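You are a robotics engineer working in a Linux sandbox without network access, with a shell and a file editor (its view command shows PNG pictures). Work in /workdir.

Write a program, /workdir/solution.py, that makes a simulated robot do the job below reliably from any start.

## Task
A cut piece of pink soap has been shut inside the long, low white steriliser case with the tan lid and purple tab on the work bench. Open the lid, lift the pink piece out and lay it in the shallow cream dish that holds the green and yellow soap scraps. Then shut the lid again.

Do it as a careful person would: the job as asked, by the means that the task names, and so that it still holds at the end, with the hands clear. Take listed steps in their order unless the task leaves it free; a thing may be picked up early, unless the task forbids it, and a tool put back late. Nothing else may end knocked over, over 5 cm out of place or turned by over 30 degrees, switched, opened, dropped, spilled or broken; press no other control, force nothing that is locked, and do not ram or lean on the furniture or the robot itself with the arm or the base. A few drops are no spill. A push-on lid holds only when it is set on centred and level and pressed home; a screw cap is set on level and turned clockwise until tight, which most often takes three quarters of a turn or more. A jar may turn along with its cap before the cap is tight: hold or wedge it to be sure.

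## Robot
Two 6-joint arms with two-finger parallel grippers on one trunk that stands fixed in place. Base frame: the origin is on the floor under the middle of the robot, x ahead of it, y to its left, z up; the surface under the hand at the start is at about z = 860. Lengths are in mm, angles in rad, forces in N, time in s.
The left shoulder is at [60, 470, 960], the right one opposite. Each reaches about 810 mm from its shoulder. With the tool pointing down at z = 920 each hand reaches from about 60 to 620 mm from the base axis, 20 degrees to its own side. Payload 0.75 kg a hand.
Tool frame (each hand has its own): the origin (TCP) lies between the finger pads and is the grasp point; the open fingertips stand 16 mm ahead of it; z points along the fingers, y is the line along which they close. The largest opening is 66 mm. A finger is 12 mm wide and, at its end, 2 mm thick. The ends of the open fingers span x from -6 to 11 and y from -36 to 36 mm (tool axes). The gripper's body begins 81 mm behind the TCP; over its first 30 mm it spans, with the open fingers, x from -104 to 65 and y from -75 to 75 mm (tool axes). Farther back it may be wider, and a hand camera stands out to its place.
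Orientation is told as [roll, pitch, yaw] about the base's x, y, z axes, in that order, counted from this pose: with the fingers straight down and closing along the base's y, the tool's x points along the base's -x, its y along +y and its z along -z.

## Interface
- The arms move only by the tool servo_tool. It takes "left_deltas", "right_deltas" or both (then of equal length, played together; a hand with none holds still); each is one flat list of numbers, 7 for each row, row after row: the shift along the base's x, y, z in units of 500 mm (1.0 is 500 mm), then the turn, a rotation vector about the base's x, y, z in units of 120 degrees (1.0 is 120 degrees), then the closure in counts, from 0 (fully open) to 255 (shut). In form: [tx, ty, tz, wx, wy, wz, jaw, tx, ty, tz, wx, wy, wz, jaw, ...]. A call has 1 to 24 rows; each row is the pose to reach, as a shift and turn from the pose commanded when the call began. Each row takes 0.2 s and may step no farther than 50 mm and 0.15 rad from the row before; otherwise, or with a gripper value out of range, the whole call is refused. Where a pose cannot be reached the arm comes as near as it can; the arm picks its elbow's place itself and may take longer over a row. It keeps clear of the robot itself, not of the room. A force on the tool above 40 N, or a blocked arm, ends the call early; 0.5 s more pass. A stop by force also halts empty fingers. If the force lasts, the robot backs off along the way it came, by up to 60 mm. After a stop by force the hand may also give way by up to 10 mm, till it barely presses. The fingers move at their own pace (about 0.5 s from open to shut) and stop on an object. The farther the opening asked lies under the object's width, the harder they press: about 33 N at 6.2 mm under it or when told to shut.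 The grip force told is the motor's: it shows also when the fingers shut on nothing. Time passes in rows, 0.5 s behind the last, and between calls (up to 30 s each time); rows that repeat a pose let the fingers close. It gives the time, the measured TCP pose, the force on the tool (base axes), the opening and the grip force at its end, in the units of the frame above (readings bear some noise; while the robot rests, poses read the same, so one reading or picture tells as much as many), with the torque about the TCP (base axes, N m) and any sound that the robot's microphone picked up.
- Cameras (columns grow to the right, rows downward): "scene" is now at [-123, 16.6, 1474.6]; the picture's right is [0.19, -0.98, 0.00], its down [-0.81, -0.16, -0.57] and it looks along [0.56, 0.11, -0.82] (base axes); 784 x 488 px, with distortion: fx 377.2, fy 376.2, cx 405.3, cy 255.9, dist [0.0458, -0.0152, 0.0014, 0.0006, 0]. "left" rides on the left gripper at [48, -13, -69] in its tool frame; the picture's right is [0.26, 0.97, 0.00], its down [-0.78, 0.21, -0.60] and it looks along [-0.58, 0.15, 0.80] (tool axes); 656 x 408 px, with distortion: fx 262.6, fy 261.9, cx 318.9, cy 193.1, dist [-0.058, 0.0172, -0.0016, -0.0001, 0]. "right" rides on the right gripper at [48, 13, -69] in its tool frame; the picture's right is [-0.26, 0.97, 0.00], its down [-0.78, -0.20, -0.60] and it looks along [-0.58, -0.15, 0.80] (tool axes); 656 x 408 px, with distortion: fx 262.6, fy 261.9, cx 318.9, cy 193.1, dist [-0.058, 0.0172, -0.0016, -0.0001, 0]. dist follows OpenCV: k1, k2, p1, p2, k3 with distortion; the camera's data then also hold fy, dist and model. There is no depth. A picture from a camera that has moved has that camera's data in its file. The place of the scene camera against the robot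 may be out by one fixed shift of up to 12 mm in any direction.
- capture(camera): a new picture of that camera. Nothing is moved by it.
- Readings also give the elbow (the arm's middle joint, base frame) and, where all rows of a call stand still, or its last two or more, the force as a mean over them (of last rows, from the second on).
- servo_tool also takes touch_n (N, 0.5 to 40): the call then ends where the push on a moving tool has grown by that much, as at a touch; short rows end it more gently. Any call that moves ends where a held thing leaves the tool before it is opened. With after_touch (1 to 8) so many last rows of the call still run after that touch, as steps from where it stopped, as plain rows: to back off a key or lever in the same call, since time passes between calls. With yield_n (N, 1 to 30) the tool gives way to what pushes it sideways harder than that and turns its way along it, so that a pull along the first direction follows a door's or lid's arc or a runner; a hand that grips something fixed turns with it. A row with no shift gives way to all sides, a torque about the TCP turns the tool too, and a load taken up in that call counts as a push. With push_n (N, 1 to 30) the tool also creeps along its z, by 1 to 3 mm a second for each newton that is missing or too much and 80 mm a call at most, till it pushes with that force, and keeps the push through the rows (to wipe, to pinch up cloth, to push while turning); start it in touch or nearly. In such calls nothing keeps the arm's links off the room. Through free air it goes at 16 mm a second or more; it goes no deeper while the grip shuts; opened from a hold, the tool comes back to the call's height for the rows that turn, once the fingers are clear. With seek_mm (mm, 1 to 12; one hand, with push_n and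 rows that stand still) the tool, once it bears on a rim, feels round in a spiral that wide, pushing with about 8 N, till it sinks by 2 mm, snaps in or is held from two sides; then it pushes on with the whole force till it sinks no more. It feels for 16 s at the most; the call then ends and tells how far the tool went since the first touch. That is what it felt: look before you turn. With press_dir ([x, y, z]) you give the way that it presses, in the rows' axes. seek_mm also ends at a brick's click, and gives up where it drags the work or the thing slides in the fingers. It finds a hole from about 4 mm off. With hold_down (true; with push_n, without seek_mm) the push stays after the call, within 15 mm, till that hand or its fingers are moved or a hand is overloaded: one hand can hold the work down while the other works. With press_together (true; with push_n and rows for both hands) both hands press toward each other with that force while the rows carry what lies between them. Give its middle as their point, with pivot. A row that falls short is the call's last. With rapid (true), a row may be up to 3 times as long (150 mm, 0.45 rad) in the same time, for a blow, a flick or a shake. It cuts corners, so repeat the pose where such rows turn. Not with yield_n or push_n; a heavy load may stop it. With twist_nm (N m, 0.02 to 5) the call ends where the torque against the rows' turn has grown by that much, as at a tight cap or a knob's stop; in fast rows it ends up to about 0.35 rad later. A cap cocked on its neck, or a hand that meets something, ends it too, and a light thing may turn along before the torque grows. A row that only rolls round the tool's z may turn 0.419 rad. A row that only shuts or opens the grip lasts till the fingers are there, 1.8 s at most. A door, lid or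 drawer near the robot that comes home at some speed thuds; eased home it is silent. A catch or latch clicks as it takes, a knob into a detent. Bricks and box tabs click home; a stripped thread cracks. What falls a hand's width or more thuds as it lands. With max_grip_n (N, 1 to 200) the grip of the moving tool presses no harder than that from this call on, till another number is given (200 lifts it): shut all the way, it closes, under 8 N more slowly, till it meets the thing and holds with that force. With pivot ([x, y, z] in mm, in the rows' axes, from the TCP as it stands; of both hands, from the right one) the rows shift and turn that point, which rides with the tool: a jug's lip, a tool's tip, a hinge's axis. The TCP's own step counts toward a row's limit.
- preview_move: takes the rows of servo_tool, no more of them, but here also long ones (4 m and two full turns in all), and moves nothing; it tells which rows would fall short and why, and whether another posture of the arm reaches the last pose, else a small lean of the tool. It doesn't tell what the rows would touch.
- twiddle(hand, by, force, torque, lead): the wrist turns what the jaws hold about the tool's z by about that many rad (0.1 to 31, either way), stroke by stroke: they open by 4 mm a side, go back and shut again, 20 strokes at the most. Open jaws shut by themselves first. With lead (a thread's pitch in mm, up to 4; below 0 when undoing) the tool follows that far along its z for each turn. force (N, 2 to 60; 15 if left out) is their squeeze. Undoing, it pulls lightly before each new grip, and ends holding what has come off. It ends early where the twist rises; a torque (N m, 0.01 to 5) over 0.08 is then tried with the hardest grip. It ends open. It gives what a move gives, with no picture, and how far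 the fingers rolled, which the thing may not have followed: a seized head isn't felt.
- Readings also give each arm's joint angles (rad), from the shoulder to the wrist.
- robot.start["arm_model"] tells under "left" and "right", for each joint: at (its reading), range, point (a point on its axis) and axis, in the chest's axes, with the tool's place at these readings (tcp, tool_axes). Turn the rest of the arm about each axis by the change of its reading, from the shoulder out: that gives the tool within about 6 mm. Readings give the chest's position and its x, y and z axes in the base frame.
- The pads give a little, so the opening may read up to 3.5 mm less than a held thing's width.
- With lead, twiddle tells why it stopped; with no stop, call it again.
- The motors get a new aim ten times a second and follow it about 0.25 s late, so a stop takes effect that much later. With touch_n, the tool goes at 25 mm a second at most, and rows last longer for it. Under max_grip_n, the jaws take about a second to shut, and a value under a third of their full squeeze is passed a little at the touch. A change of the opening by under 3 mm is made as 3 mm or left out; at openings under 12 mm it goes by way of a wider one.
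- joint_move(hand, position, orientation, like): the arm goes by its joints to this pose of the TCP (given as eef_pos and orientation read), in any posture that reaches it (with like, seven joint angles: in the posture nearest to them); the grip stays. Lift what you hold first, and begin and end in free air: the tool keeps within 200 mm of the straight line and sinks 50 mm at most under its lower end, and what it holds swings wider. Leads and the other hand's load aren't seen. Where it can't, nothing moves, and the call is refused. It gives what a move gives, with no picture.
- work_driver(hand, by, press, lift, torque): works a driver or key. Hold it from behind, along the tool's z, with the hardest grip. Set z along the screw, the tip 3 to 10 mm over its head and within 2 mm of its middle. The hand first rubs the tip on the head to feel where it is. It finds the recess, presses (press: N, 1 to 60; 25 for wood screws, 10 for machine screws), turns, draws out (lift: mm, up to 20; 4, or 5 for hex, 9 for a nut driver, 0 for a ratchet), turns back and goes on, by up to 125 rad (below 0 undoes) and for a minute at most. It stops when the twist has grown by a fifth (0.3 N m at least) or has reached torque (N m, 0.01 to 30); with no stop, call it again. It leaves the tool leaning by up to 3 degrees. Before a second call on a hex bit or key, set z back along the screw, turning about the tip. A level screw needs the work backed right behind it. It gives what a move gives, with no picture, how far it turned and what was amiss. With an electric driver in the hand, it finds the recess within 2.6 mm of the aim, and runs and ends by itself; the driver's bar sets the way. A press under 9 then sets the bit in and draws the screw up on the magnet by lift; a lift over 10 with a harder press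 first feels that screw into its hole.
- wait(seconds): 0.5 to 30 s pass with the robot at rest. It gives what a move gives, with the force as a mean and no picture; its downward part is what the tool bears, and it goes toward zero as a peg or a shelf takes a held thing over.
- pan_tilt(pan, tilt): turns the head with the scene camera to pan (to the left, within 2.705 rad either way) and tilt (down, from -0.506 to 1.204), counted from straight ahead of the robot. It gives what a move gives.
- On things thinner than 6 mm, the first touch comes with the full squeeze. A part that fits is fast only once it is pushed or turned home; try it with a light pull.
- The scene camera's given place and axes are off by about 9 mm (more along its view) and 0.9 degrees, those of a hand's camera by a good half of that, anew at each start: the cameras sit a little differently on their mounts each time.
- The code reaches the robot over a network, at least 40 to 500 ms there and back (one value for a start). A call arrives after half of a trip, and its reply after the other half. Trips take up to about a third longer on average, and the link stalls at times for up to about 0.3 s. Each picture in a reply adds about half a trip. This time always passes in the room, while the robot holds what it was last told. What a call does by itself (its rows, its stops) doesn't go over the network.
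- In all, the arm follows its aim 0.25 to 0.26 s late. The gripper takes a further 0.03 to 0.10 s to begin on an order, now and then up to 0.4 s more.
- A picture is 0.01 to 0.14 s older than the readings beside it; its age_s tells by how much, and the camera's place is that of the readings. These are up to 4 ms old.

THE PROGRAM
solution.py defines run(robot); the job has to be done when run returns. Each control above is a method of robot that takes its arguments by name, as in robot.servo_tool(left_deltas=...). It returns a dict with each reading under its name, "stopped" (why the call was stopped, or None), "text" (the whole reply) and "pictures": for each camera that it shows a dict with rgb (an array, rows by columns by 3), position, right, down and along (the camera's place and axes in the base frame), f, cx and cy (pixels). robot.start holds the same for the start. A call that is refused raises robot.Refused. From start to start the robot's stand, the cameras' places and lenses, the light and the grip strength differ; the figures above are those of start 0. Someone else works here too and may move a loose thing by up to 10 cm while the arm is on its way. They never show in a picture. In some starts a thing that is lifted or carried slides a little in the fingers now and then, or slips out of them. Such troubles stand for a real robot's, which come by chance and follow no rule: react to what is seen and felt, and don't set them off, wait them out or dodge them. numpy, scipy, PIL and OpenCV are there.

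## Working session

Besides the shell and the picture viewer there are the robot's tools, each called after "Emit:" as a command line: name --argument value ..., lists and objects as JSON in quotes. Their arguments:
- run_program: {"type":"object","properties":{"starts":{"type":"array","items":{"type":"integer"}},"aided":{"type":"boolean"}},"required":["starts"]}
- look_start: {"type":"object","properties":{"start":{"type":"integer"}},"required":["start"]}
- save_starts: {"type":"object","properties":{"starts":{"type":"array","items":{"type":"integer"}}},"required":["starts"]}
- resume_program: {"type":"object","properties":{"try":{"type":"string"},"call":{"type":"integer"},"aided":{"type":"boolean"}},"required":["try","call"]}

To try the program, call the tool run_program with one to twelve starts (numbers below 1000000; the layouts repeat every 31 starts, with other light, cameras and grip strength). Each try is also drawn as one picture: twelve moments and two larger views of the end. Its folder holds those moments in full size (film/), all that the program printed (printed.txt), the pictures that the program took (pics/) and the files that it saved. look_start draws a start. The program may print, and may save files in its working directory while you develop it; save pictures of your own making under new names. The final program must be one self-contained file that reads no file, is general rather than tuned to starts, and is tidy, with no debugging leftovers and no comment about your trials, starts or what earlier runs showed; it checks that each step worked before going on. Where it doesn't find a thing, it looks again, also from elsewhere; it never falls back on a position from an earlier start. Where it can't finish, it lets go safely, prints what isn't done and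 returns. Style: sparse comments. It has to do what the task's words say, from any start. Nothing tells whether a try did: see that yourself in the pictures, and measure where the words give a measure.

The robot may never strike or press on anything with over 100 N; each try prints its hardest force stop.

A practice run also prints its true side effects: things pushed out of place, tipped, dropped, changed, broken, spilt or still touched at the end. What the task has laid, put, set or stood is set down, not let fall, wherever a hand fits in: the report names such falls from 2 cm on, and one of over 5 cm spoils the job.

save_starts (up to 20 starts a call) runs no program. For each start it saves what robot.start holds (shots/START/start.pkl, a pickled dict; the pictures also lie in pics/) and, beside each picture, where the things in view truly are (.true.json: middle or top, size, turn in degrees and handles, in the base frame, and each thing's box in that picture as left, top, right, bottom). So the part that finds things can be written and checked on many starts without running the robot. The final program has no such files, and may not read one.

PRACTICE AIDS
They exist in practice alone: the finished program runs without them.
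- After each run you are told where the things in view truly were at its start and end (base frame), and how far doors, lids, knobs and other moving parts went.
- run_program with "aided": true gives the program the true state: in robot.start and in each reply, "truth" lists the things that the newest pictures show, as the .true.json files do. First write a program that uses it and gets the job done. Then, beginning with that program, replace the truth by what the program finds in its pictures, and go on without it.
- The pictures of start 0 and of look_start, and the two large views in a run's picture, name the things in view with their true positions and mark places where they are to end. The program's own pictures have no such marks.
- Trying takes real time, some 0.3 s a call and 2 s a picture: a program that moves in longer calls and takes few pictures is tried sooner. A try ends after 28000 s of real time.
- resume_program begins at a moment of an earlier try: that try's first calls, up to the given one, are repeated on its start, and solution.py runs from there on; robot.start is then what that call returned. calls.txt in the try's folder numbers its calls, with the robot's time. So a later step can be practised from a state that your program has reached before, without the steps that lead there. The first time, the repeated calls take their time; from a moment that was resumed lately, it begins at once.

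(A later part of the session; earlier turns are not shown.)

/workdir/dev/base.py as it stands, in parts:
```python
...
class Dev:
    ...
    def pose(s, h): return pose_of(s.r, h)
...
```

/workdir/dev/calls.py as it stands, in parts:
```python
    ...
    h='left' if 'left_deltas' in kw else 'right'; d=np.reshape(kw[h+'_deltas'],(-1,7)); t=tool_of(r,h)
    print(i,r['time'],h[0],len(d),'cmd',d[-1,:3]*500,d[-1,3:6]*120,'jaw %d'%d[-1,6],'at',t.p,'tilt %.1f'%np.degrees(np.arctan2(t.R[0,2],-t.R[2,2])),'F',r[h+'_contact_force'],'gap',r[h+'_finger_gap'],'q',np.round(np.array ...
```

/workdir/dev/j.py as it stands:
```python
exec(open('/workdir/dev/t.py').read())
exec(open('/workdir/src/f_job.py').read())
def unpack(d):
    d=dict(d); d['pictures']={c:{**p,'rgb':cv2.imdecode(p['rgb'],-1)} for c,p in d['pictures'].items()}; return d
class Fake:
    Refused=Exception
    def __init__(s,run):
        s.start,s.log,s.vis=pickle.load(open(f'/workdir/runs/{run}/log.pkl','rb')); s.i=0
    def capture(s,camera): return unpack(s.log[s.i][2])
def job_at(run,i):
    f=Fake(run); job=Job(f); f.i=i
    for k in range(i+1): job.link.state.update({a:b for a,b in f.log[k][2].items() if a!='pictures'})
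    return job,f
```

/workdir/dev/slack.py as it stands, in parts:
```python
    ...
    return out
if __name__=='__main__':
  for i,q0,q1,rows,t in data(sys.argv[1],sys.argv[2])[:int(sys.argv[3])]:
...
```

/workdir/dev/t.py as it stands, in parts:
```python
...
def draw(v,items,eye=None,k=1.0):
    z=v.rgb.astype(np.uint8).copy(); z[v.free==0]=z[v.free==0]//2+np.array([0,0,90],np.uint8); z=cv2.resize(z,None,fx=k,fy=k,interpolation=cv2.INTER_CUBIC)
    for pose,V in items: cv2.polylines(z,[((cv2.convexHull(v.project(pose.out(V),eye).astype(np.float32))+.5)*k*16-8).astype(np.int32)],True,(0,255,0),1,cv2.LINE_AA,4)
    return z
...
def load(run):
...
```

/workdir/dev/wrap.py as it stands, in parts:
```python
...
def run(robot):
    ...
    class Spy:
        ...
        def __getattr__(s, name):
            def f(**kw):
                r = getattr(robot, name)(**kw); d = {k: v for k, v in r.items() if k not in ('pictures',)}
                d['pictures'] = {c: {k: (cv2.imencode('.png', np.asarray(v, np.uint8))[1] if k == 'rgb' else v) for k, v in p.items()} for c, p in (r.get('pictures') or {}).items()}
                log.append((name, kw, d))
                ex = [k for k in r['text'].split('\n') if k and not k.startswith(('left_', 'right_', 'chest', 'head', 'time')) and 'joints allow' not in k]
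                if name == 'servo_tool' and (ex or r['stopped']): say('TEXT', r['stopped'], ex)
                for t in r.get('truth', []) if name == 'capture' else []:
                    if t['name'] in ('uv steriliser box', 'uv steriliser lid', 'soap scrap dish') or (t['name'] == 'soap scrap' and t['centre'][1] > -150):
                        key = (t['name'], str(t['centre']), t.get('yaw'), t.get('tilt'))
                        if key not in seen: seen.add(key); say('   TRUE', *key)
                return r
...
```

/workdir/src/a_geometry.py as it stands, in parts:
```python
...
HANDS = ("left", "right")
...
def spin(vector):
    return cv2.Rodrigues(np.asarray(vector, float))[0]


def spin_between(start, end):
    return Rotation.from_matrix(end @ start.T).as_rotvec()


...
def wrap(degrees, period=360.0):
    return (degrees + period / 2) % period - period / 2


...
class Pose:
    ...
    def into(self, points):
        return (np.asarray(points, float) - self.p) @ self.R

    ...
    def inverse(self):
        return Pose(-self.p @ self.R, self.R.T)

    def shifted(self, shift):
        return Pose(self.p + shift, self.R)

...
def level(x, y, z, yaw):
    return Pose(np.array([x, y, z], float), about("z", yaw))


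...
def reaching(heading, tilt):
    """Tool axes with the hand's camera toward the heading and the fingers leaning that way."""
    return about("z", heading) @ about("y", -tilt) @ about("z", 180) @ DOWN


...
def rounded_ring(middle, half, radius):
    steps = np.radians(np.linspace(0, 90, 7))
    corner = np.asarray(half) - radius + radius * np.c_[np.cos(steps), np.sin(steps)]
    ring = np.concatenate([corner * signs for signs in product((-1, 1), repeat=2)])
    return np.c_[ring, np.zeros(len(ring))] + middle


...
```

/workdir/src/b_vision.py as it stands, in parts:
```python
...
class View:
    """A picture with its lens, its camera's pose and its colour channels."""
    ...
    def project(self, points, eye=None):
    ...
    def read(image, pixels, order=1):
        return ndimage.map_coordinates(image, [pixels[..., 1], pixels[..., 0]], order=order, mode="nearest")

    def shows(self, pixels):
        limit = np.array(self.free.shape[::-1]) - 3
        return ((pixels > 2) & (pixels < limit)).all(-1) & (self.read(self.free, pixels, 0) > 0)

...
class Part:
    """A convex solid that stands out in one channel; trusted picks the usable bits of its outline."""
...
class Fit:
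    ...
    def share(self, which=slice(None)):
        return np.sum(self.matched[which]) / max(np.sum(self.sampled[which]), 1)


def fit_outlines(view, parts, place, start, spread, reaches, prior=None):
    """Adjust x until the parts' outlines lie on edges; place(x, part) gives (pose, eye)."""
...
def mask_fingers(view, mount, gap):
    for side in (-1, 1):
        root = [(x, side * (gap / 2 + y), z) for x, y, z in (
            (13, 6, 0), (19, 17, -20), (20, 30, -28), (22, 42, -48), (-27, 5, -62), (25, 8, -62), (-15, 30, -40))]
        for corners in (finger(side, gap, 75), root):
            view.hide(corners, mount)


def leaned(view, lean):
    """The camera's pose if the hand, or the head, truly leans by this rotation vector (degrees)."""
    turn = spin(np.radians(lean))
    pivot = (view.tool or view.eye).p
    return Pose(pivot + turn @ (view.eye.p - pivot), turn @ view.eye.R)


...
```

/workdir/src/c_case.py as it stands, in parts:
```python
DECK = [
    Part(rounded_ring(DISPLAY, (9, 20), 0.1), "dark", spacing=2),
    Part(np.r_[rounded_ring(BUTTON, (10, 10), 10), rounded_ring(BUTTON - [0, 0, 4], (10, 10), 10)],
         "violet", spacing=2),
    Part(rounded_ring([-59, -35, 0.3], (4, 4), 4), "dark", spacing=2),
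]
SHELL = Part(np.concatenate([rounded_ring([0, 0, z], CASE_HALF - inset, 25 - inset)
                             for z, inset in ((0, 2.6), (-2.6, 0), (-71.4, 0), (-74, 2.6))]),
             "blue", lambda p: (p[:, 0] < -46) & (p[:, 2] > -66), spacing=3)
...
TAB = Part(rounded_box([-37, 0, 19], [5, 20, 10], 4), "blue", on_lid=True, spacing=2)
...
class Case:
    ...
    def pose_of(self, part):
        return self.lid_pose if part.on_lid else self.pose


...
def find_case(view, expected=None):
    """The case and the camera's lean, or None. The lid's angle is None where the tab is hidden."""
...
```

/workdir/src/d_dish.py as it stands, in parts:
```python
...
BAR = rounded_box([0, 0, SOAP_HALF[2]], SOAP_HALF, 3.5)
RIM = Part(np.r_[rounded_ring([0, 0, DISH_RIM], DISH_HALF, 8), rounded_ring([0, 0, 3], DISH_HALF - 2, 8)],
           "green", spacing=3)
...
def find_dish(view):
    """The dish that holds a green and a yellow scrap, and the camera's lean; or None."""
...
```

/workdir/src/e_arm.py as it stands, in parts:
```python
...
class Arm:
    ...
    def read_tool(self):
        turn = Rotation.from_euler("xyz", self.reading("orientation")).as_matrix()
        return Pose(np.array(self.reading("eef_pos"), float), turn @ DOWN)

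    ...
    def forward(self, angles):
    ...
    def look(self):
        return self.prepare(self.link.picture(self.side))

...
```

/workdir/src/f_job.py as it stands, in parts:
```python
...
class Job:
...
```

```bash
cd /workdir; nproc; cat > dev/pnp.py <<'EOF'
exec(open('/workdir/dev/j.py').read())
from multiprocessing import Pool
TRAY=Part(np.r_[rounded_ring([0,0,16],(75,42.5),8),rounded_ring([0,0,1],(74,41.5),8)],'blue',spacing=5)
def world(truth):
    T={}
    for t in truth: T.setdefault(t['name'],[]).append(t)
    return T
def solve(run):
    f=Fake(run); job=Job(f); out=[]
    c=[t for l in f.log for t in l[2].get('truth',[]) if t['name']=='uv steriliser box'][0]['centre']
    case=Case(level(c[0],c[1],934,0),0); o=np.array([c[0]-416,c[1]-100,0])
    items=[(p,case.pose_of(p)) for p in DECK+[SHELL,TAB]]+[(RIM,level(*(o+[370,-170,860]),90)),(Part(BAR,'green',spacing=3),level(*(o+[370,-170,863]),-3)),(Part(BAR,'yellow',spacing=3),level(*(o+[367,-220,863]),5)),(TRAY,level(*(o+[570,-100,860]),90))]
    parts=[Part(pose.out(p.corners),p.channel,(lambda q,p=p,pose=pose:p.trusted(pose.into(q))) if p.trusted else None,spacing=p.spacing) for p,pose in items]
    I=level(0,0,0,0); last={}
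    for i,(n,kw,r) in enumerate(f.log):
        job.link.state.update({a:b for a,b in r.items() if a!='pictures'})
        if n!='capture' or kw['camera']=='scene': continue
        f.i=i; arm=job.arms[HANDS.index(kw['camera'])]; v=arm.look()
        def place(x,_):
            e=leaned(v,x[3:]); return I,e.shifted(x[:3])
        best=None
        seeds=[last.get(arm.side,np.zeros(6))]+[np.r_[0,0,0,a,b,0] for a in (0,-4,4) for b in (0,-4,4)]
        for x0 in seeds:
            fit=fit_outlines(v,parts,place,x0,[10,10,10,4,4,4],(30,20,14,9,6,4,3,2,2,2),np.zeros(6))
            best=max(best or fit,fit,key=Fit.share)
            if best.share()>0.8: break
        if best.share()>0.7: last[arm.side]=best.x
        out.append(dict(i=i,side=arm.side,q=arm.angles,x=best.x,share=best.share(),matched=best.matched,read=(arm.read_tool.p,arm.read_tool.R),mount=(arm.mount.p,arm.mount.R),F=r.get(arm.side+'_contact_force'),img=draw(v,[(I,p.corners) for p in parts],place(best.x,0)[1])))
    return out
if __name__=='__main__':
    runs=sys.argv[1:]
    R=Pool(4).map(solve,runs)
    for run,out in zip(runs,R):
        pickle.dump(out,open(f'/workdir/dev/pnp_{run}.pkl','wb'))
        print(run)
        for o in out: print(o['i'],o['side'][0],o['read'][0].round(),'x',o['x'],'%.2f'%o['share'],o['matched'])
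EOF
OMP_NUM_THREADS=1 python3 dev/pnp.py 012_start2 012_start1 012_start3 012_start4 > /tmp/pnp.txt; head -66 /tmp/pnp.txt
```

```text
2
012_start2
4 l [ 432.  151. 1032.] x [ 1.9 -3.9  2.7  3.  -3.4 -4.9] 0.93 [77 16  0 62 64 81 49 34  9]
6 l [ 485.  104. 1030.] x [-0.9 -4.5  4.4  2.8 -3.4 -3.7] 0.99 [42 38 14 78 74  0  0  0 86]
8 l [ 439.   43. 1044.] x [-0.4 -5.3  1.   2.4 -3.7 -3.7] 0.99 [  0  40  15  67  35 142  49  46   0]
10 l [ 478.  106. 1022.] x [-4.5 -9.6  6.7  4.3 -4.4 -5. ] 0.99 [88  0 17 90 80 92 44 46 76]
12 l [ 466.  154. 1067.] x [-2.9 -7.4  6.4  4.3 -4.2 -4.7] 0.99 [66  0  3 63 60 83 40 38 68]
14 l [ 446.  104. 1090.] x [-3.7 -7.3  6.8  4.  -4.8 -4.4] 0.99 [61 25 12 73 53 88 37 36 66]
16 l [ 472.  144. 1016.] x [ 0.9 -5.   4.1  3.5 -3.1 -4.6] 0.96 [77 12 14 72 74  0  0  0 57]
18 l [ 384.  151. 1104.] x [-1.3 -4.8  5.5  3.  -3.6 -4.3] 0.99 [58  0 12 17 51 25  0  0 64]
20 l [ 409.   28. 1071.] x [-2.  -5.9  9.3  2.8 -3.2 -3.6] 0.98 [ 0 35 14 53 13 24  0  0 65]
22 l [ 413.   57. 1070.] x [-2.5 -5.8  6.3  2.4 -3.2 -3.9] 1.00 [ 0 36 14 59 47 13  0  0 65]
24 l [ 392.   95. 1111.] x [-0.2 -5.1  2.5  2.8 -3.8 -4. ] 0.99 [39 30 12 57 51 93 36 35 40]
26 l [ 371.  127. 1112.] x [-2.4 -6.3  8.3  3.1 -3.3 -4. ] 0.99 [54 18 12  9 48  0  0  0 56]
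28 l [ 466.   67. 1087.] x [-4.1 -7.3  7.3  3.9 -4.8 -4.1] 0.99 [62 33 13 80 56 52 14 27 66]
30 l [ 379.  150. 1016.] x [ 0.9 -5.4  3.7  3.  -3.8 -5.4] 0.96 [ 90  48  18 122  89  83  43   0   0]
32 l [ 432.   40. 1069.] x [-3.6 -6.4  4.   3.  -4.4 -4.1] 1.00 [ 0 36 14 60 32 57 16 23 62]
34 l [ 470.   88. 1104.] x [-4.  -5.5  8.2  3.6 -3.8 -3.5] 0.99 [59 31 12 69 51  0  0  0 60]
37 r [380. -96. 982.] x [ 3.5 -4.1  2.9 -1.7 -0.1  1.1] 0.99 [  0  82   0  27   0 167  46  29   0]
39 r [ 369. -199. 1000.] x [ 5.8 -3.4  2.8 -2.   0.6  1.1] 1.00 [  0   6   0   0   0 185  62  63   0]
41 r [ 349. -133. 1022.] x [ 4.  -3.6  3.3 -2.  -0.4  0.9] 0.99 [  0  51  17   0   0 195  61  61   0]
43 r [ 383. -189.  990.] x [ 3.2 -4.5  2.7 -1.7  0.1  0.9] 1.00 [  0   9   0   0   0 195  68  71   0]
45 r [ 380.  -84. 1111.] x [ 3.8 -6.   1.8 -1.6 -0.2  0.4] 1.00 [46 23 12 26 52 70 21  0 33]
47 r [ 445.  -80. 1096.] x [ 0.1 -6.2  1.5 -1.4 -0.3  0.1] 1.00 [28  0  0 27 56 76 28  0 36]
49 r [ 341. -107.  987.] x [ 4.3 -4.7  3.8 -1.3 -0.8  1. ] 0.90 [  0  55  18   0   0 138  53  15   0]
51 r [ 447. -147. 1081.] x [-1.  -5.8  0.9 -1.4 -0.3  0.3] 1.00 [ 30   0   0  13  57 131  46  35   1]
53 r [ 473. -127. 1004.] x [ 2.3 -4.5  0.3 -1.6  0.9  0.7] 0.97 [  0  18  16  15   0 122  55  30   0]
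55 r [ 440. -174. 1022.] x [-0.1 -4.8  3.  -1.3 -1.1  0.6] 1.00 [  0   0   0   0   0 144  55  56  82]
57 r [ 387.    2. 1058.] x [ 2.2 -3.7  3.4 -1.9 -0.4  0.2] 1.00 [64 40 15 98 70 82 24 22  0]
59 r [ 375. -126. 1108.] x [-3.1 -6.   0.1 -1.3 -2.   0.2] 0.99 [  0   0   0   0   0 105  40  26  61]
61 r [ 443. -135. 1061.] x [-3.2 -2.8  1.6 -2.3 -1.2  0.7] 1.00 [  0   0   0   1   0 129  48  21  37]
63 r [ 405. -212. 1041.] x [ 1.7 -3.8 -0.  -1.8  0.3  0.9] 1.00 [  0  23   0  30   0 179  55  55   0]
65 r [ 443. -119.  988.] x [ 1.5 -4.9  1.2 -1.3  0.4  0.6] 0.98 [  0  61   0  32   0 161  56   9   0]
67 r [372.   6. 997.] x [ 3.5 -3.4  3.6 -1.8 -0.6  0.7] 0.99 [ 89  58  21  48 110  78  16   0   0]
012_start1
4 l [ 377.   88. 1033.] x [ 2.5  2.9  0.3  1.4 -0.7  1.4] 0.96 [87  0  0 63 73 46 30 30  3]
6 l [ 421.   43. 1015.] x [ 2.9  1.5  1.5  0.6 -0.5  1.1] 0.99 [103  33  19 109  95  45   5  18  55]
8 l [ 409.   92. 1066.] x [ 1.4  2.2  1.5  0.6 -0.8  1.1] 0.96 [72  0 14 80 65 32  0  7 60]
10 l [ 389.   38. 1091.] x [ 2.5  2.3 -0.5  0.5 -0.3  1.4] 1.00 [68 34 13 86 59 51 14 21 47]
12 l [ 414.   80. 1018.] x [ 2.6  2.9  1.6  1.3 -0.5  1.7] 1.00 [88 41 15 88 84  0  0  0 65]
14 l [ 326.   89. 1105.] x [ 1.2  3.5  1.1  0.5 -1.4  1.9] 0.98 [64  5 12 24 56  0  0  0 64]
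16 l [ 334.   37. 1106.] x [ 3.1  3.4 -2.1  0.1 -0.7  1.7] 0.99 [44 33 13 70 59 61 23 23 33]
18 l [ 315.   61. 1109.] x [ 1.   3.3  2.7 -0.3 -1.7  2. ] 0.94 [60 31 12 19 54  0  0  0 44]
20 l [ 412.    2. 1088.] x [ 1.4  2.9  1.5 -0.2 -0.7  1.8] 0.99 [57 35 14 81 63 26  0  0 71]
22 l [ 321.   87. 1014.] x [ 3.8  2.7  0.9  1.2 -1.   1.3] 0.94 [107  55  21 114 107  61  40   0   0]
24 l [ 374.  -23. 1070.] x [ 3.   6.2 -1.7 -1.1 -0.1  1.9] 0.99 [ 0 39 16 64 24 54  0  0 46]
26 l [ 331.   20. 1043.] x [ 2.5  3.2  2.   0.5 -1.   1.7] 0.96 [ 92  44  18 112  85  55  10   0  27]
28 l [ 398.   86. 1083.] x [ 1.7  3.   0.2  1.  -0.6  1.4] 0.98 [66  0 13 75 60 54 16 19 45]
30 l [ 356.   48. 1119.] x [ 0.2  4.   0.6 -0.4 -1.4  2. ] 0.97 [61 30 12 70 52 16  0  0 53]
32 l [ 321.   39. 1017.] x [ 3.4  2.4  0.2  0.9 -0.9  1.2] 0.95 [ 60  54  21  30 105 122  56  47   0]
34 l [ 419.   -8. 1040.] x [ 1.8  2.4  1.4  0.4 -0.9  1.7] 0.99 [43 45 18 94 84 10  0  0 63]
37 r [ 333.  -62. 1049.] x [ 1.5 -0.2  2.  -0.4 -0.4 -1.5] 0.96 [ 65  42  15 106  72 118  55  40   0]
39 r [ 319. -186. 1105.] x [-2.1 -1.4  1.4  0.4 -1.5 -1.3] 1.00 [  0   0   0   0   0 118  40  41  64]
41 r [ 385. -202. 1059.] x [ 1.1 -0.8  2.5 -0.6 -0.2 -1.3] 1.00 [  0   0   0   1  23 143  48  40  42]
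43 r [ 348. -275. 1044.] x [ 1.8 -0.9  1.2 -0.8  0.5 -1.2] 0.99 [  0  47   0  37   0 173  54  54   0]
45 r [ 384. -181.  990.] x [ 0.7 -0.7  1.3 -1.1  0.1 -1.4] 0.98 [  0  59   0  35   0 175  65  41   0]
47 r [316. -57. 999.] x [ 1.6 -0.3  1.7 -0.2 -0.5 -1.2] 0.95 [ 83  57  20  56 102  71  50  27   0]
49 r [ 392. -138. 1016.] x [ 1.1 -1.2  1.3 -1.1  0.1 -1.5] 0.90 [ 34  45  16  60  64 145  38  28   0]
51 r [ 338. -195. 1041.] x [ 2.3 -0.6  2.7 -0.7 -0.  -1.2] 1.00 [  0   0   0   0  29 176  56  60  23]
53 r [ 354. -190. 1087.] x [ 1.4 -1.8  1.1  0.2 -0.2 -1.2] 1.00 [ 44   8  12  33  52 116  44  28  49]
55 r [ 382. -146. 1002.] x [ 1.4 -0.4  1.5 -0.8  0.  -1.3] 0.98 [ 21  49  17  52  48 150  45  20   0]
57 r [ 283.  -63. 1046.] x [ 1.6 -0.6  2.3 -0.3 -0.5 -1.5] 0.96 [ 68  46  16  43  79 181  58  52   0]
59 r [ 361. -272.  999.] x [ 1.9 -0.2  1.8 -0.6  0.4 -1.1] 1.00 [  0  29   0  39   0 164  59  61   6]
61 r [296. -67. 987.] x [ 1.6 -0.8  3.  -1.1 -0.7 -1.3] 0.98 [ 70  71  24  18  93 107  14   0   0]
63 r [ 378. -216.  984.] x [ 0.6 -0.9  2.9 -0.8 -0.4 -0.9] 0.99 [  0   0   0   0   0 198  66  71  48]
65 r [ 298. -159. 1037.] x [ 0.9 -0.7  1.4  0.  -0.5 -1. ] 0.99 [ 51  38  13  33  64 128  36  17   0]
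67 r [ 393. -128. 1097.] x [-0.  -1.9  1.2 -0.9 -0.2 -1.8] 0.99 [ 58  34  11  92  62 115  44  25   0]
```

```bash
cd /workdir; cat > dev/t10.py <<'EOF'
exec(open('/workdir/dev/j.py').read())
from scipy.optimize import least_squares
for run in ('012_start2','012_start1','012_start3','012_start4'):
    out=pickle.load(open(f'dev/pnp_{run}.pkl','rb')); job=Job(Fake(run))
    for arm in job.arms:
        O=[o for o in out if o['side']==arm.side and o['share']>0.85 and (o['matched']>20).sum()>=5]
        X=np.array([o['x'] for o in O])
        print(run,arm.side,len(O),'mean',X.mean(0),'sd',X.std(0).round(2))
        def res(p,mode):
            r=[]
            for o in O:
                R=Pose(*o['read']); T=Pose(R.p+o['x'][:3],spin(np.radians(o['x'][3:]))@R.R)
                if mode=='joint': M=arm.forward(o['q']+np.radians(p[:6]))[0]
                elif mode=='joint+mount': M=arm.forward(o['q']+np.radians(p[:6]))[0]@Pose(p[6:9],spin(np.radians(p[9:12])))
                elif mode=='tool': M=R@Pose(p[6:9],spin(np.radians(p[9:12]))); M=M.shifted(p[:3])
                r.append(np.r_[T.p-M.p,2.5*np.degrees(spin_between(M.R,T.R))])
            return np.r_[np.ravel(r),p[:6]/3,p[6:9]/1.5,p[9:]/0.3 if mode!='tool' else p[9:]/5]
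        for mode in ('joint','joint+mount','tool'):
            s=least_squares(res,np.zeros(12),args=(mode,)); r=s.fun[:-12].reshape(-1,6)
            print('    ',mode,s.x,'rms',(np.sqrt((r**2).mean(0))/[1,1,1,2.5,2.5,2.5]).round(2).tolist())
EOF
python3 dev/t10.py
```

```text
012_start2 left 11 mean [-2.  -6.2  4.9  3.4 -4.  -4.3] sd [2.2 1.6 2.2 0.7 0.5 0.6]
     joint [ 1.9 -0.2  0.4 -4.3 -1.1 -2.8  0.   0.   0.   0.   0.   0. ] rms [0.88, 0.72, 1.69, 0.27, 0.31, 0.17]
     joint+mount [ 1.9  0.   0.2 -4.1 -1.  -2.9 -0.3 -0.7 -0.7  0.1  0.2  0. ] rms [0.87, 0.69, 1.64, 0.29, 0.29, 0.15]
     tool [-6.  -4.1  0.6 -0.   0.   0.   5.9  1.6 -1.7  1.2  3.5  5.6] rms [1.43, 1.25, 1.67, 0.82, 0.4, 0.81]
012_start2 right 7 mean [ 2.  -4.7  2.  -1.7 -0.2  0.5] sd [1.7 1.1 1.2 0.2 0.3 0.3]
     joint [-0.1  0.2 -0.7 -1.   1.4 -1.2  0.   0.   0.   0.   0.   0. ] rms [1.03, 0.92, 1.11, 0.19, 0.23, 0.21]
     joint+mount [ 0.1  0.  -0.6 -1.2  1.5 -0.9  0.6  0.4  1.6  0.1 -0.2 -0. ] rms [0.91, 0.87, 0.95, 0.18, 0.21, 0.18]
     tool [ 0.2 -2.3  2.8 -0.  -0.   0.   0.8  2.7  1.2 -1.3 -0.2 -1.1] rms [1.44, 1.03, 1.16, 0.22, 0.4, 0.34]
012_start1 left 14 mean [ 2.3  3.   0.5  0.5 -0.7  1.5] sd [0.9 1.  1.2 0.7 0.3 0.3]
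     joint [ 0.1  0.3 -0.4 -1.3  0.9  1.4  0.   0.   0.   0.   0.   0. ] rms [0.7, 0.89, 1.26, 0.49, 0.25, 0.15]
     joint+mount [ 0.2  0.5 -0.7 -1.5  1.2  1.4 -0.1 -0.4  0.5 -0.2 -0.  -0. ] rms [0.75, 0.8, 1.25, 0.47, 0.25, 0.13]
     tool [ 1.4  1.9 -0.4  0.  -0.  -0.   1.2 -1.2 -0.4  1.2  0.7 -1.1] rms [0.81, 0.99, 1.21, 0.59, 0.34, 0.29]
012_start1 right 14 mean [ 1.4 -0.8  1.8 -0.6 -0.2 -1.3] sd [0.6 0.5 0.6 0.4 0.3 0.2]
     joint [ 0.2  0.4 -0.8 -0.8  1.1  1.4  0.   0.   0.   0.   0.   0. ] rms [0.54, 0.47, 0.74, 0.18, 0.19, 0.19]
     joint+mount [ 0.1  0.3 -0.5 -0.9  0.9  1.4  0.4 -0.8 -0.7 -0.1 -0.1  0. ] rms [0.46, 0.48, 0.66, 0.18, 0.19, 0.16]
     tool [ 1.4 -1.4  2.   0.   0.   0.  -0.1 -0.6  0.2 -1.   0.1  1.1] rms [0.49, 0.49, 0.61, 0.22, 0.39, 0.26]
012_start3 left 14 mean [-2.5 -0.1  1.4 -2.7  0.2  1.5] sd [0.8 0.5 0.7 0.3 0.5 0.4]
     joint [-0.1 -1.1  1.3  0.9 -1.4  2.6  0.   0.   0.   0.   0.   0. ] rms [1.07, 0.86, 0.91, 0.28, 0.3, 0.18]
     joint+mount [ 0.1 -0.7  0.7  0.7 -0.9  2.7  0.5 -1.7  0.2 -0.4 -0.1 -0. ] rms [0.76, 0.56, 0.74, 0.16, 0.28, 0.12]
     tool [-2.7  0.1  0.1 -0.   0.   0.   0.8  0.2 -1.1 -1.6 -0.2 -2.7] rms [0.71, 0.48, 0.74, 0.15, 0.41, 0.15]
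012_start3 right 4 mean [-0.6 -1.  -0.7 -0.6 -0.6 -0.8] sd [1.1 2.  0.8 0.6 0.2 0.2]
     joint [ 0.4 -0.   0.3 -1.1  0.3  1.1  0.   0.   0.   0.   0.   0. ] rms [1.04, 1.95, 0.81, 0.55, 0.24, 0.12]
     joint+mount [ 0.2 -0.1  0.4 -0.9  0.2  0.8 -1.3 -1.1 -0.4 -0.1  0.1  0. ] rms [0.97, 1.77, 0.83, 0.53, 0.22, 0.14]
     tool [ 0.8 -1.1 -0.3 -0.  -0.   0.  -1.5 -0.3 -0.3 -1.   0.6  0.5] rms [1.06, 1.81, 0.8, 0.44, 0.17, 0.25]
012_start4 left 12 mean [-0.5 -2.7  1.1  0.5 -1.9 -0.8] sd [0.7 0.6 0.9 0.3 0.2 0.3]
     joint [ 0.8  0.   0.2 -1.9 -0.6  0.2  0.   0.   0.   0.   0.   0. ] rms [0.51, 0.67, 0.94, 0.21, 0.23, 0.16]
     joint+mount [ 0.7  0.3 -0.2 -1.7 -0.4  0.  -0.9 -0.4 -0.3 -0.   0.2 -0. ] rms [0.49, 0.6, 0.8, 0.22, 0.2, 0.15]
     tool [-1.7 -2.  -0.1 -0.  -0.  -0.   1.7  0.5 -0.5  0.3  1.8  1. ] rms [0.57, 0.56, 0.86, 0.5, 0.24, 0.36]
012_start4 right 6 mean [ 1.7  1.8  2.6 -0.7 -2.3 -0.3] sd [0.9 1.5 1.1 0.4 0.3 0.3]
     joint [ 1.   0.2 -0.2 -2.6 -0.2  1.3  0.   0.   0.   0.   0.   0. ] rms [0.98, 0.82, 0.38, 0.21, 0.27, 0.13]
     joint+mount [ 0.8  0.2 -0.4 -2.5 -0.1  1.1 -1.1 -0.7  0.  -0.   0.1  0. ] rms [0.9, 0.72, 0.31, 0.19, 0.27, 0.15]
     tool [ 1.   1.5  2.3  0.  -0.  -0.   0.8 -0.1 -0.  -1.   2.1 -0. ] rms [0.88, 1.54, 1.0, 0.5, 0.37, 0.36]
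```

```bash
cd /workdir; cat > dev/t11.py <<'EOF'
exec(open('/workdir/dev/j.py').read())
from multiprocessing import Pool
def sight(run):
    f=Fake(run); job=Job(f); out={}
    for i,(n,kw,r) in enumerate(f.log):
        job.link.state.update({a:b for a,b in r.items() if a!='pictures'})
        if n!='capture' or kw['camera']=='scene': continue
        f.i=i; arm=job.arms[HANDS.index(kw['camera'])]; v=arm.look(); t=time.time()
        found=find_case(copy(v)) if arm.sign>0 else find_dish(v)
        if found:
            rel=leaned(v,found[1]).inverse()@found[0].pose
            out[i]=(rel.p,rel.R,found[1],time.time()-t)
    return out
if __name__=='__main__':
    runs=['012_start2','012_start1','012_start3','012_start4']
    for run,o in zip(runs,Pool(2).map(sight,runs)):
        pickle.dump(o,open(f'dev/sight_{run}.pkl','wb'))
        P={p['i']:p for p in pickle.load(open(f'dev/pnp_{run}.pkl','rb'))}
        print(run,len(o),'missing',[i for i in P if i not in o])
        for side in HANDS:
            E=np.array([o[i][2][:2]-P[i]['x'][3:5] for i in o if P[i]['side']==side]); print('  ',side,'lean err',E.mean(0),E.std(0),np.abs(E).max(0),'t',np.mean([o[i][3] for i in o if P[i]['side']==side]))
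EOF
OMP_NUM_THREADS=1 python3 dev/t11.py
cat > dev/t12.py <<'EOF'
exec(open('/workdir/dev/j.py').read())
from scipy.optimize import least_squares
rng=np.random.default_rng(0)
def graph(arm,S,point,height,sig):
    slope=np.linalg.inv(arm.forward(S[0][0])[1])
    def offs(x): return slope@np.r_[x[:3],200*np.radians(x[3:6])]
    def things(x): return [arm.forward(q+offs(x))[0]@arm.mount@rel for q,rel in S]
    def res(x):
        T=things(x); P=np.array([t.out(point) for t in T]); Y=wrap(np.array([t.yaw for t in T])-T[0].yaw,180)
        return np.r_[(P-P.mean(0)).ravel()/sig[0],(Y-Y.mean())/sig[1],np.degrees([t.R[:2,2] for t in T]).ravel()/sig[2],(P[:,2].mean()-height)/3,x[:3]/4,x[3:]/3]
    s=least_squares(res,np.zeros(6)); return offs(s.x),np.abs(s.fun[:3*len(S)]).max()*sig[0]
for run in ('012_start2','012_start1','012_start3','012_start4'):
    out=pickle.load(open(f'dev/pnp_{run}.pkl','rb')); job=Job(Fake(run)); o=pickle.load(open(f'dev/sight_{run}.pkl','rb'))
    for arm in job.arms:
        O=[p for p in out if p['side']==arm.side and p['share']>0.85]
        def res(d):
            r=[]
            for p in O:
                R=Pose(*p['read']); T=Pose(R.p+p['x'][:3],spin(np.radians(p['x'][3:]))@R.R); M=arm.forward(p['q']+d)[0]
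                r.append(np.r_[T.p-M.p,2.5*np.degrees(spin_between(M.R,T.R))])
            return np.ravel(r)
        d0=least_squares(res,np.zeros(6)).x
        V=[p for p in O if p['i'] in o]
        for n in (1,3,4,6):
            E=[]; W=[]
            for k in range(15):
                S=[(V[j]['q'],Pose(*o[V[j]['i']][:2])) for j in rng.choice(len(V),n,replace=False)]
                d,w=graph(arm,S,*(((-59,-10,0),934) if arm.sign>0 else ((0,0,10),870)),(1,0.5,1.0))
                # error with the turn about the first joint taken out
                e=d.copy(); e[0]=d0[0]
                E.append([np.r_[np.degrees(spin_between(arm.forward(p['q']+d0)[0].R,arm.forward(p['q']+e)[0].R)),arm.forward(p['q']+d)[0].p-arm.forward(p['q']+d0)[0].p] for p in O]); W.append(w)
            E=np.array(E); rel=E[...,3:]-E[...,3:].mean(1,keepdims=True)
            print(run,arm.side,n,'rot rms',np.sqrt((E[...,:3]**2).mean((0,1))).round(2).tolist(),'pos',np.sqrt((E[...,3:]**2).mean((0,1))),'relative',np.sqrt((rel**2).mean((0,1))),'worst resid',round(max(W),1))
EOF
python3 dev/t12.py
```

```text
012_start2 15 missing [6, 8, 10, 12, 16, 18, 20, 22, 32, 37, 45, 47, 49, 57, 61, 65, 67]
   left lean err [-0.3  1.8] [0.7 0.8] [1.7 2.6] t 0.5820574079241071
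   right lean err [0.3 0.2] [0.7 1.4] [1.4 2.3] t 0.4465559422969818
012_start1 20 missing [4, 8, 14, 24, 28, 34, 45, 49, 55, 61, 65, 67]
   left lean err [ 0.9 -0.4] [0.5 0.4] [1.7 1.1] t 0.565813398361206
   right lean err [ 0.1 -0.1] [0.6 0.8] [1.1 1.7] t 0.39101319313049315
012_start3 22 missing [4, 6, 8, 10, 32, 43, 49, 53, 57, 65]
   left lean err [ 0.8 -0.4] [0.4 0.6] [1.7 1.4] t 0.6020530353892933
   right lean err [-0.2  0.3] [0.6 1.7] [1.2 3.6] t 0.43986647779291327
012_start4 15 missing [8, 10, 12, 16, 18, 20, 32, 39, 41, 45, 47, 49, 51, 55, 63, 65, 67]
   left lean err [ 0.4 -0.1] [0.5 0.4] [1.3 1.1] t 0.48792439036899143
   right lean err [-0.5  1.1] [1.1 1. ] [2.2 3. ] t 0.403600017229716
012_start2 left 1 rot rms [1.17, 1.64, 4.05] pos [2.2 5.7 2.4] relative [1.6 0.9 1.2] worst resid 0.0
012_start2 left 3 rot rms [0.41, 1.36, 0.66] pos [4.1 5.1 2.5] relative [0.9 0.8 0.8] worst resid 2.3
012_start2 left 4 rot rms [0.31, 1.13, 0.46] pos [4.4 4.  2.5] relative [0.8 0.7 0.8] worst resid 2.2
012_start2 left 6 rot rms [0.22, 1.03, 0.41] pos [5.  3.4 2.7] relative [0.7 0.7 0.7] worst resid 2.3
012_start2 right 1 rot rms [0.92, 1.07, 0.77] pos [3.2 4.4 2.3] relative [1.  0.7 0.9] worst resid 0.0
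012_start2 right 3 rot rms [0.59, 0.34, 1.36] pos [3.  3.7 2. ] relative [0.7 0.5 0.6] worst resid 2.6
012_start2 right 4 rot rms [0.51, 0.27, 1.34] pos [3.8 3.2 2. ] relative [0.6 0.6 0.5] worst resid 2.5
012_start2 right 6 rot rms [0.25, 0.19, 0.96] pos [3.1 3.7 2.1] relative [0.7 0.4 0.4] worst resid 3.1
012_start1 left 1 rot rms [0.82, 0.55, 1.29] pos [2.4 3.  1. ] relative [0.6 0.4 0.3] worst resid 0.0
012_start1 left 3 rot rms [0.49, 0.28, 0.58] pos [3.5 2.1 0.6] relative [0.4 0.4 0.3] worst resid 1.4
012_start1 left 4 rot rms [0.42, 0.19, 0.61] pos [3.9 1.5 0.5] relative [0.3 0.4 0.3] worst resid 1.3
012_start1 left 6 rot rms [0.44, 0.13, 0.53] pos [4.2 1.3 0.7] relative [0.3 0.4 0.3] worst resid 1.5
012_start1 right 1 rot rms [0.51, 0.64, 1.42] pos [1.3 1.  1.4] relative [0.5 0.4 0.6] worst resid 0.0
012_start1 right 3 rot rms [0.5, 0.35, 0.61] pos [3.1 1.1 1.2] relative [0.4 0.6 0.8] worst resid 1.3
012_start1 right 4 rot rms [0.46, 0.34, 0.35] pos [3.2 1.2 1.6] relative [0.4 0.6 0.8] worst resid 1.7
012_start1 right 6 rot rms [0.47, 0.31, 0.19] pos [3.7 1.3 1.6] relative [0.4 0.7 0.9] worst resid 1.6
012_start3 left 1 rot rms [0.76, 0.49, 1.86] pos [2.9 2.3 2.6] relative [1.  0.7 0.7] worst resid 0.0
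012_start3 left 3 rot rms [0.48, 0.29, 0.41] pos [4.3 2.  1. ] relative [0.7 0.8 0.9] worst resid 0.9
012_start3 left 4 rot rms [0.37, 0.26, 0.27] pos [4.1 2.1 1. ] relative [0.7 0.7 0.9] worst resid 1.1
012_start3 left 6 rot rms [0.38, 0.24, 0.29] pos [4.4 2.3 1. ] relative [0.8 0.8 1. ] worst resid 1.1
012_start3 right 1 rot rms [0.58, 1.22, 1.28] pos [0.7 1.8 1.4] relative [0.4 0.6 0.8] worst resid 0.0
012_start3 right 3 rot rms [0.37, 0.62, 0.78] pos [2.2 3.9 1.4] relative [0.6 0.5 0.9] worst resid 2.0
012_start3 right 4 rot rms [0.26, 0.51, 0.41] pos [2.1 3.3 1.4] relative [0.5 0.4 0.8] worst resid 2.5
012_start3 right 6 rot rms [0.21, 0.56, 0.22] pos [1.9 3.7 1.4] relative [0.6 0.4 0.9] worst resid 2.9
012_start4 left 1 rot rms [0.43, 0.35, 0.59] pos [0.6 2.7 0.7] relative [0.4 0.2 0.4] worst resid 0.0
012_start4 left 3 rot rms [0.24, 0.21, 0.58] pos [1.4 2.1 0.6] relative [0.3 0.2 0.3] worst resid 0.7
012_start4 left 4 rot rms [0.27, 0.15, 0.58] pos [1.5 2.  0.5] relative [0.3 0.2 0.2] worst resid 0.7
012_start4 left 6 rot rms [0.25, 0.15, 0.52] pos [1.5 1.6 0.4] relative [0.2 0.2 0.1] worst resid 0.7
012_start4 right 1 rot rms [0.6, 1.14, 0.75] pos [1.4 2.5 2.1] relative [0.5 0.6 0.6] worst resid 0.0
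012_start4 right 3 rot rms [0.28, 0.88, 0.75] pos [2.5 3.  2.3] relative [0.6 0.7 0.8] worst resid 2.2
012_start4 right 4 rot rms [0.22, 0.69, 0.46] pos [1.4 2.1 1.6] relative [0.4 0.4 0.5] worst resid 2.4
012_start4 right 6 rot rms [0.21, 0.73, 0.33] pos [0.7 1.5 1.9] relative [0.4 0.4 0.4] worst resid 1.9
```

```bash
cd /workdir; cat > dev/t13.py <<'EOF'
exec(open('/workdir/dev/j.py').read())
job,f=job_at('012_start1',4)
rng=np.random.default_rng(0)
def vis(arm,pose,parts,thing):
    v=View(f.start['pictures'][arm.side]); mask_fingers(v,arm.mount,66); out=[]
    for k in range(10):
        t=Pose(pose.p+rng.normal(0,6,3),spin(np.radians(rng.normal(0,2.5,3)))@pose.R); v.eye=t@arm.mount
        out.append(min(v.shows(v.project(thing.out(p.corners))).mean() for p in parts))
    return np.mean(out),np.linalg.norm(v.eye.p-thing.p)
arm=job.arms[0]; R=[]
for x,y,z,t in product((-120,-80,-40,0,35),(-60,0,60),(70,110,165,210),(15,25,35,45)):
    pose=Pose(np.array([x,y,z])+np.array([416,50,934.]),reaching(0,t))
    if arm.solve(pose,8) is None or arm.solve(pose.shifted([50,50,0]),8) is None: continue
    s,d=vis(arm,pose,DECK,level(416,50,934,0))
    if s>0.93: R.append((x,y,z,t,round(s,2)))
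print(R)
arm=job.arms[1]; R=[]
for x,y,z,t in product((-100,-60,-20,20),(-60,0,60),(100,140,200,250),(10,20,30)):
    pose=Pose(np.array([x,y,z])+np.array([420,-170,860.]),reaching(0,t))
    if arm.solve(pose,8) is None: continue
    s,d=vis(arm,pose,[RIM],level(420,-170,860,90))
    if s>0.93: R.append((x,y,z,t,round(s,2)))
print(R)
EOF
python3 dev/t13.py | sed 's/np.float64//g'
```

```text
[(-120, -60, 110, 35, (1.0)), (-120, 0, 70, 35, (0.98)), (-120, 0, 70, 45, (0.98)), (-120, 0, 110, 35, (1.0)), (-120, 0, 165, 25, (1.0)), (-120, 0, 165, 35, (1.0)), (-120, 0, 210, 25, (1.0)), (-120, 0, 210, 35, (0.95)), (-120, 0, 210, 45, (0.98)), (-120, 60, 70, 35, (1.0)), (-120, 60, 110, 25, (1.0)), (-120, 60, 165, 15, (1.0)), (-120, 60, 165, 25, (1.0)), (-120, 60, 210, 15, (1.0)), (-120, 60, 210, 25, (0.98)), (-80, 0, 110, 15, (1.0)), (-80, 0, 165, 15, (1.0)), (-80, 0, 165, 45, (0.95)), (-80, 0, 210, 25, (0.98)), (-80, 0, 210, 45, (1.0)), (-80, 60, 110, 15, (0.97)), (-80, 60, 165, 15, (1.0)), (-80, 60, 210, 15, (0.94)), (-40, 0, 165, 45, (1.0)), (-40, 0, 210, 35, (1.0)), (-40, 0, 210, 45, (0.98)), (-40, 60, 210, 45, (1.0)), (0, 0, 165, 25, (1.0)), (0, 0, 165, 35, (1.0)), (0, 0, 165, 45, (0.95)), (0, 0, 210, 45, (1.0)), (0, 60, 210, 35, (0.99)), (0, 60, 210, 45, (1.0)), (35, 0, 70, 25, (0.98)), (35, 0, 110, 25, (1.0)), (35, 0, 110, 35, (1.0)), (35, 0, 110, 45, (1.0)), (35, 0, 165, 35, (1.0)), (35, 0, 165, 45, (1.0)), (35, 0, 210, 45, (1.0)), (35, 60, 165, 45, (0.99)), (35, 60, 210, 35, (1.0)), (35, 60, 210, 45, (1.0))]
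[(-100, -60, 140, 30, (0.94)), (-100, -60, 200, 30, (1.0)), (-100, -60, 250, 20, (0.94)), (-100, -60, 250, 30, (1.0)), (-100, 0, 200, 30, (0.99)), (-100, 0, 250, 30, (1.0)), (-100, 60, 250, 30, (1.0)), (-60, -60, 100, 30, (0.96)), (-60, -60, 140, 20, (0.94)), (-60, -60, 140, 30, (1.0)), (-60, -60, 200, 20, (0.99)), (-60, -60, 200, 30, (0.98)), (-60, -60, 250, 20, (1.0)), (-60, 0, 200, 20, (0.97)), (-60, 0, 200, 30, (0.96)), (-60, 0, 250, 20, (1.0)), (-60, 0, 250, 30, (0.95)), (-60, 60, 200, 30, (1.0)), (-60, 60, 250, 20, (0.96)), (-60, 60, 250, 30, (0.97)), (-20, -60, 100, 10, (0.99)), (-20, -60, 140, 10, (1.0)), (-20, -60, 200, 10, (1.0)), (-20, -60, 200, 20, (0.95)), (-20, -60, 250, 10, (1.0)), (-20, 0, 200, 10, (0.97)), (-20, 0, 250, 10, (1.0)), (-20, 0, 250, 20, (1.0)), (-20, 0, 250, 30, (0.94)), (-20, 60, 140, 20, (0.94)), (-20, 60, 200, 20, (0.96)), (-20, 60, 250, 20, (0.97)), (20, -60, 250, 10, (0.99)), (20, 0, 250, 10, (0.98)), (20, 60, 200, 10, (0.97))]
```

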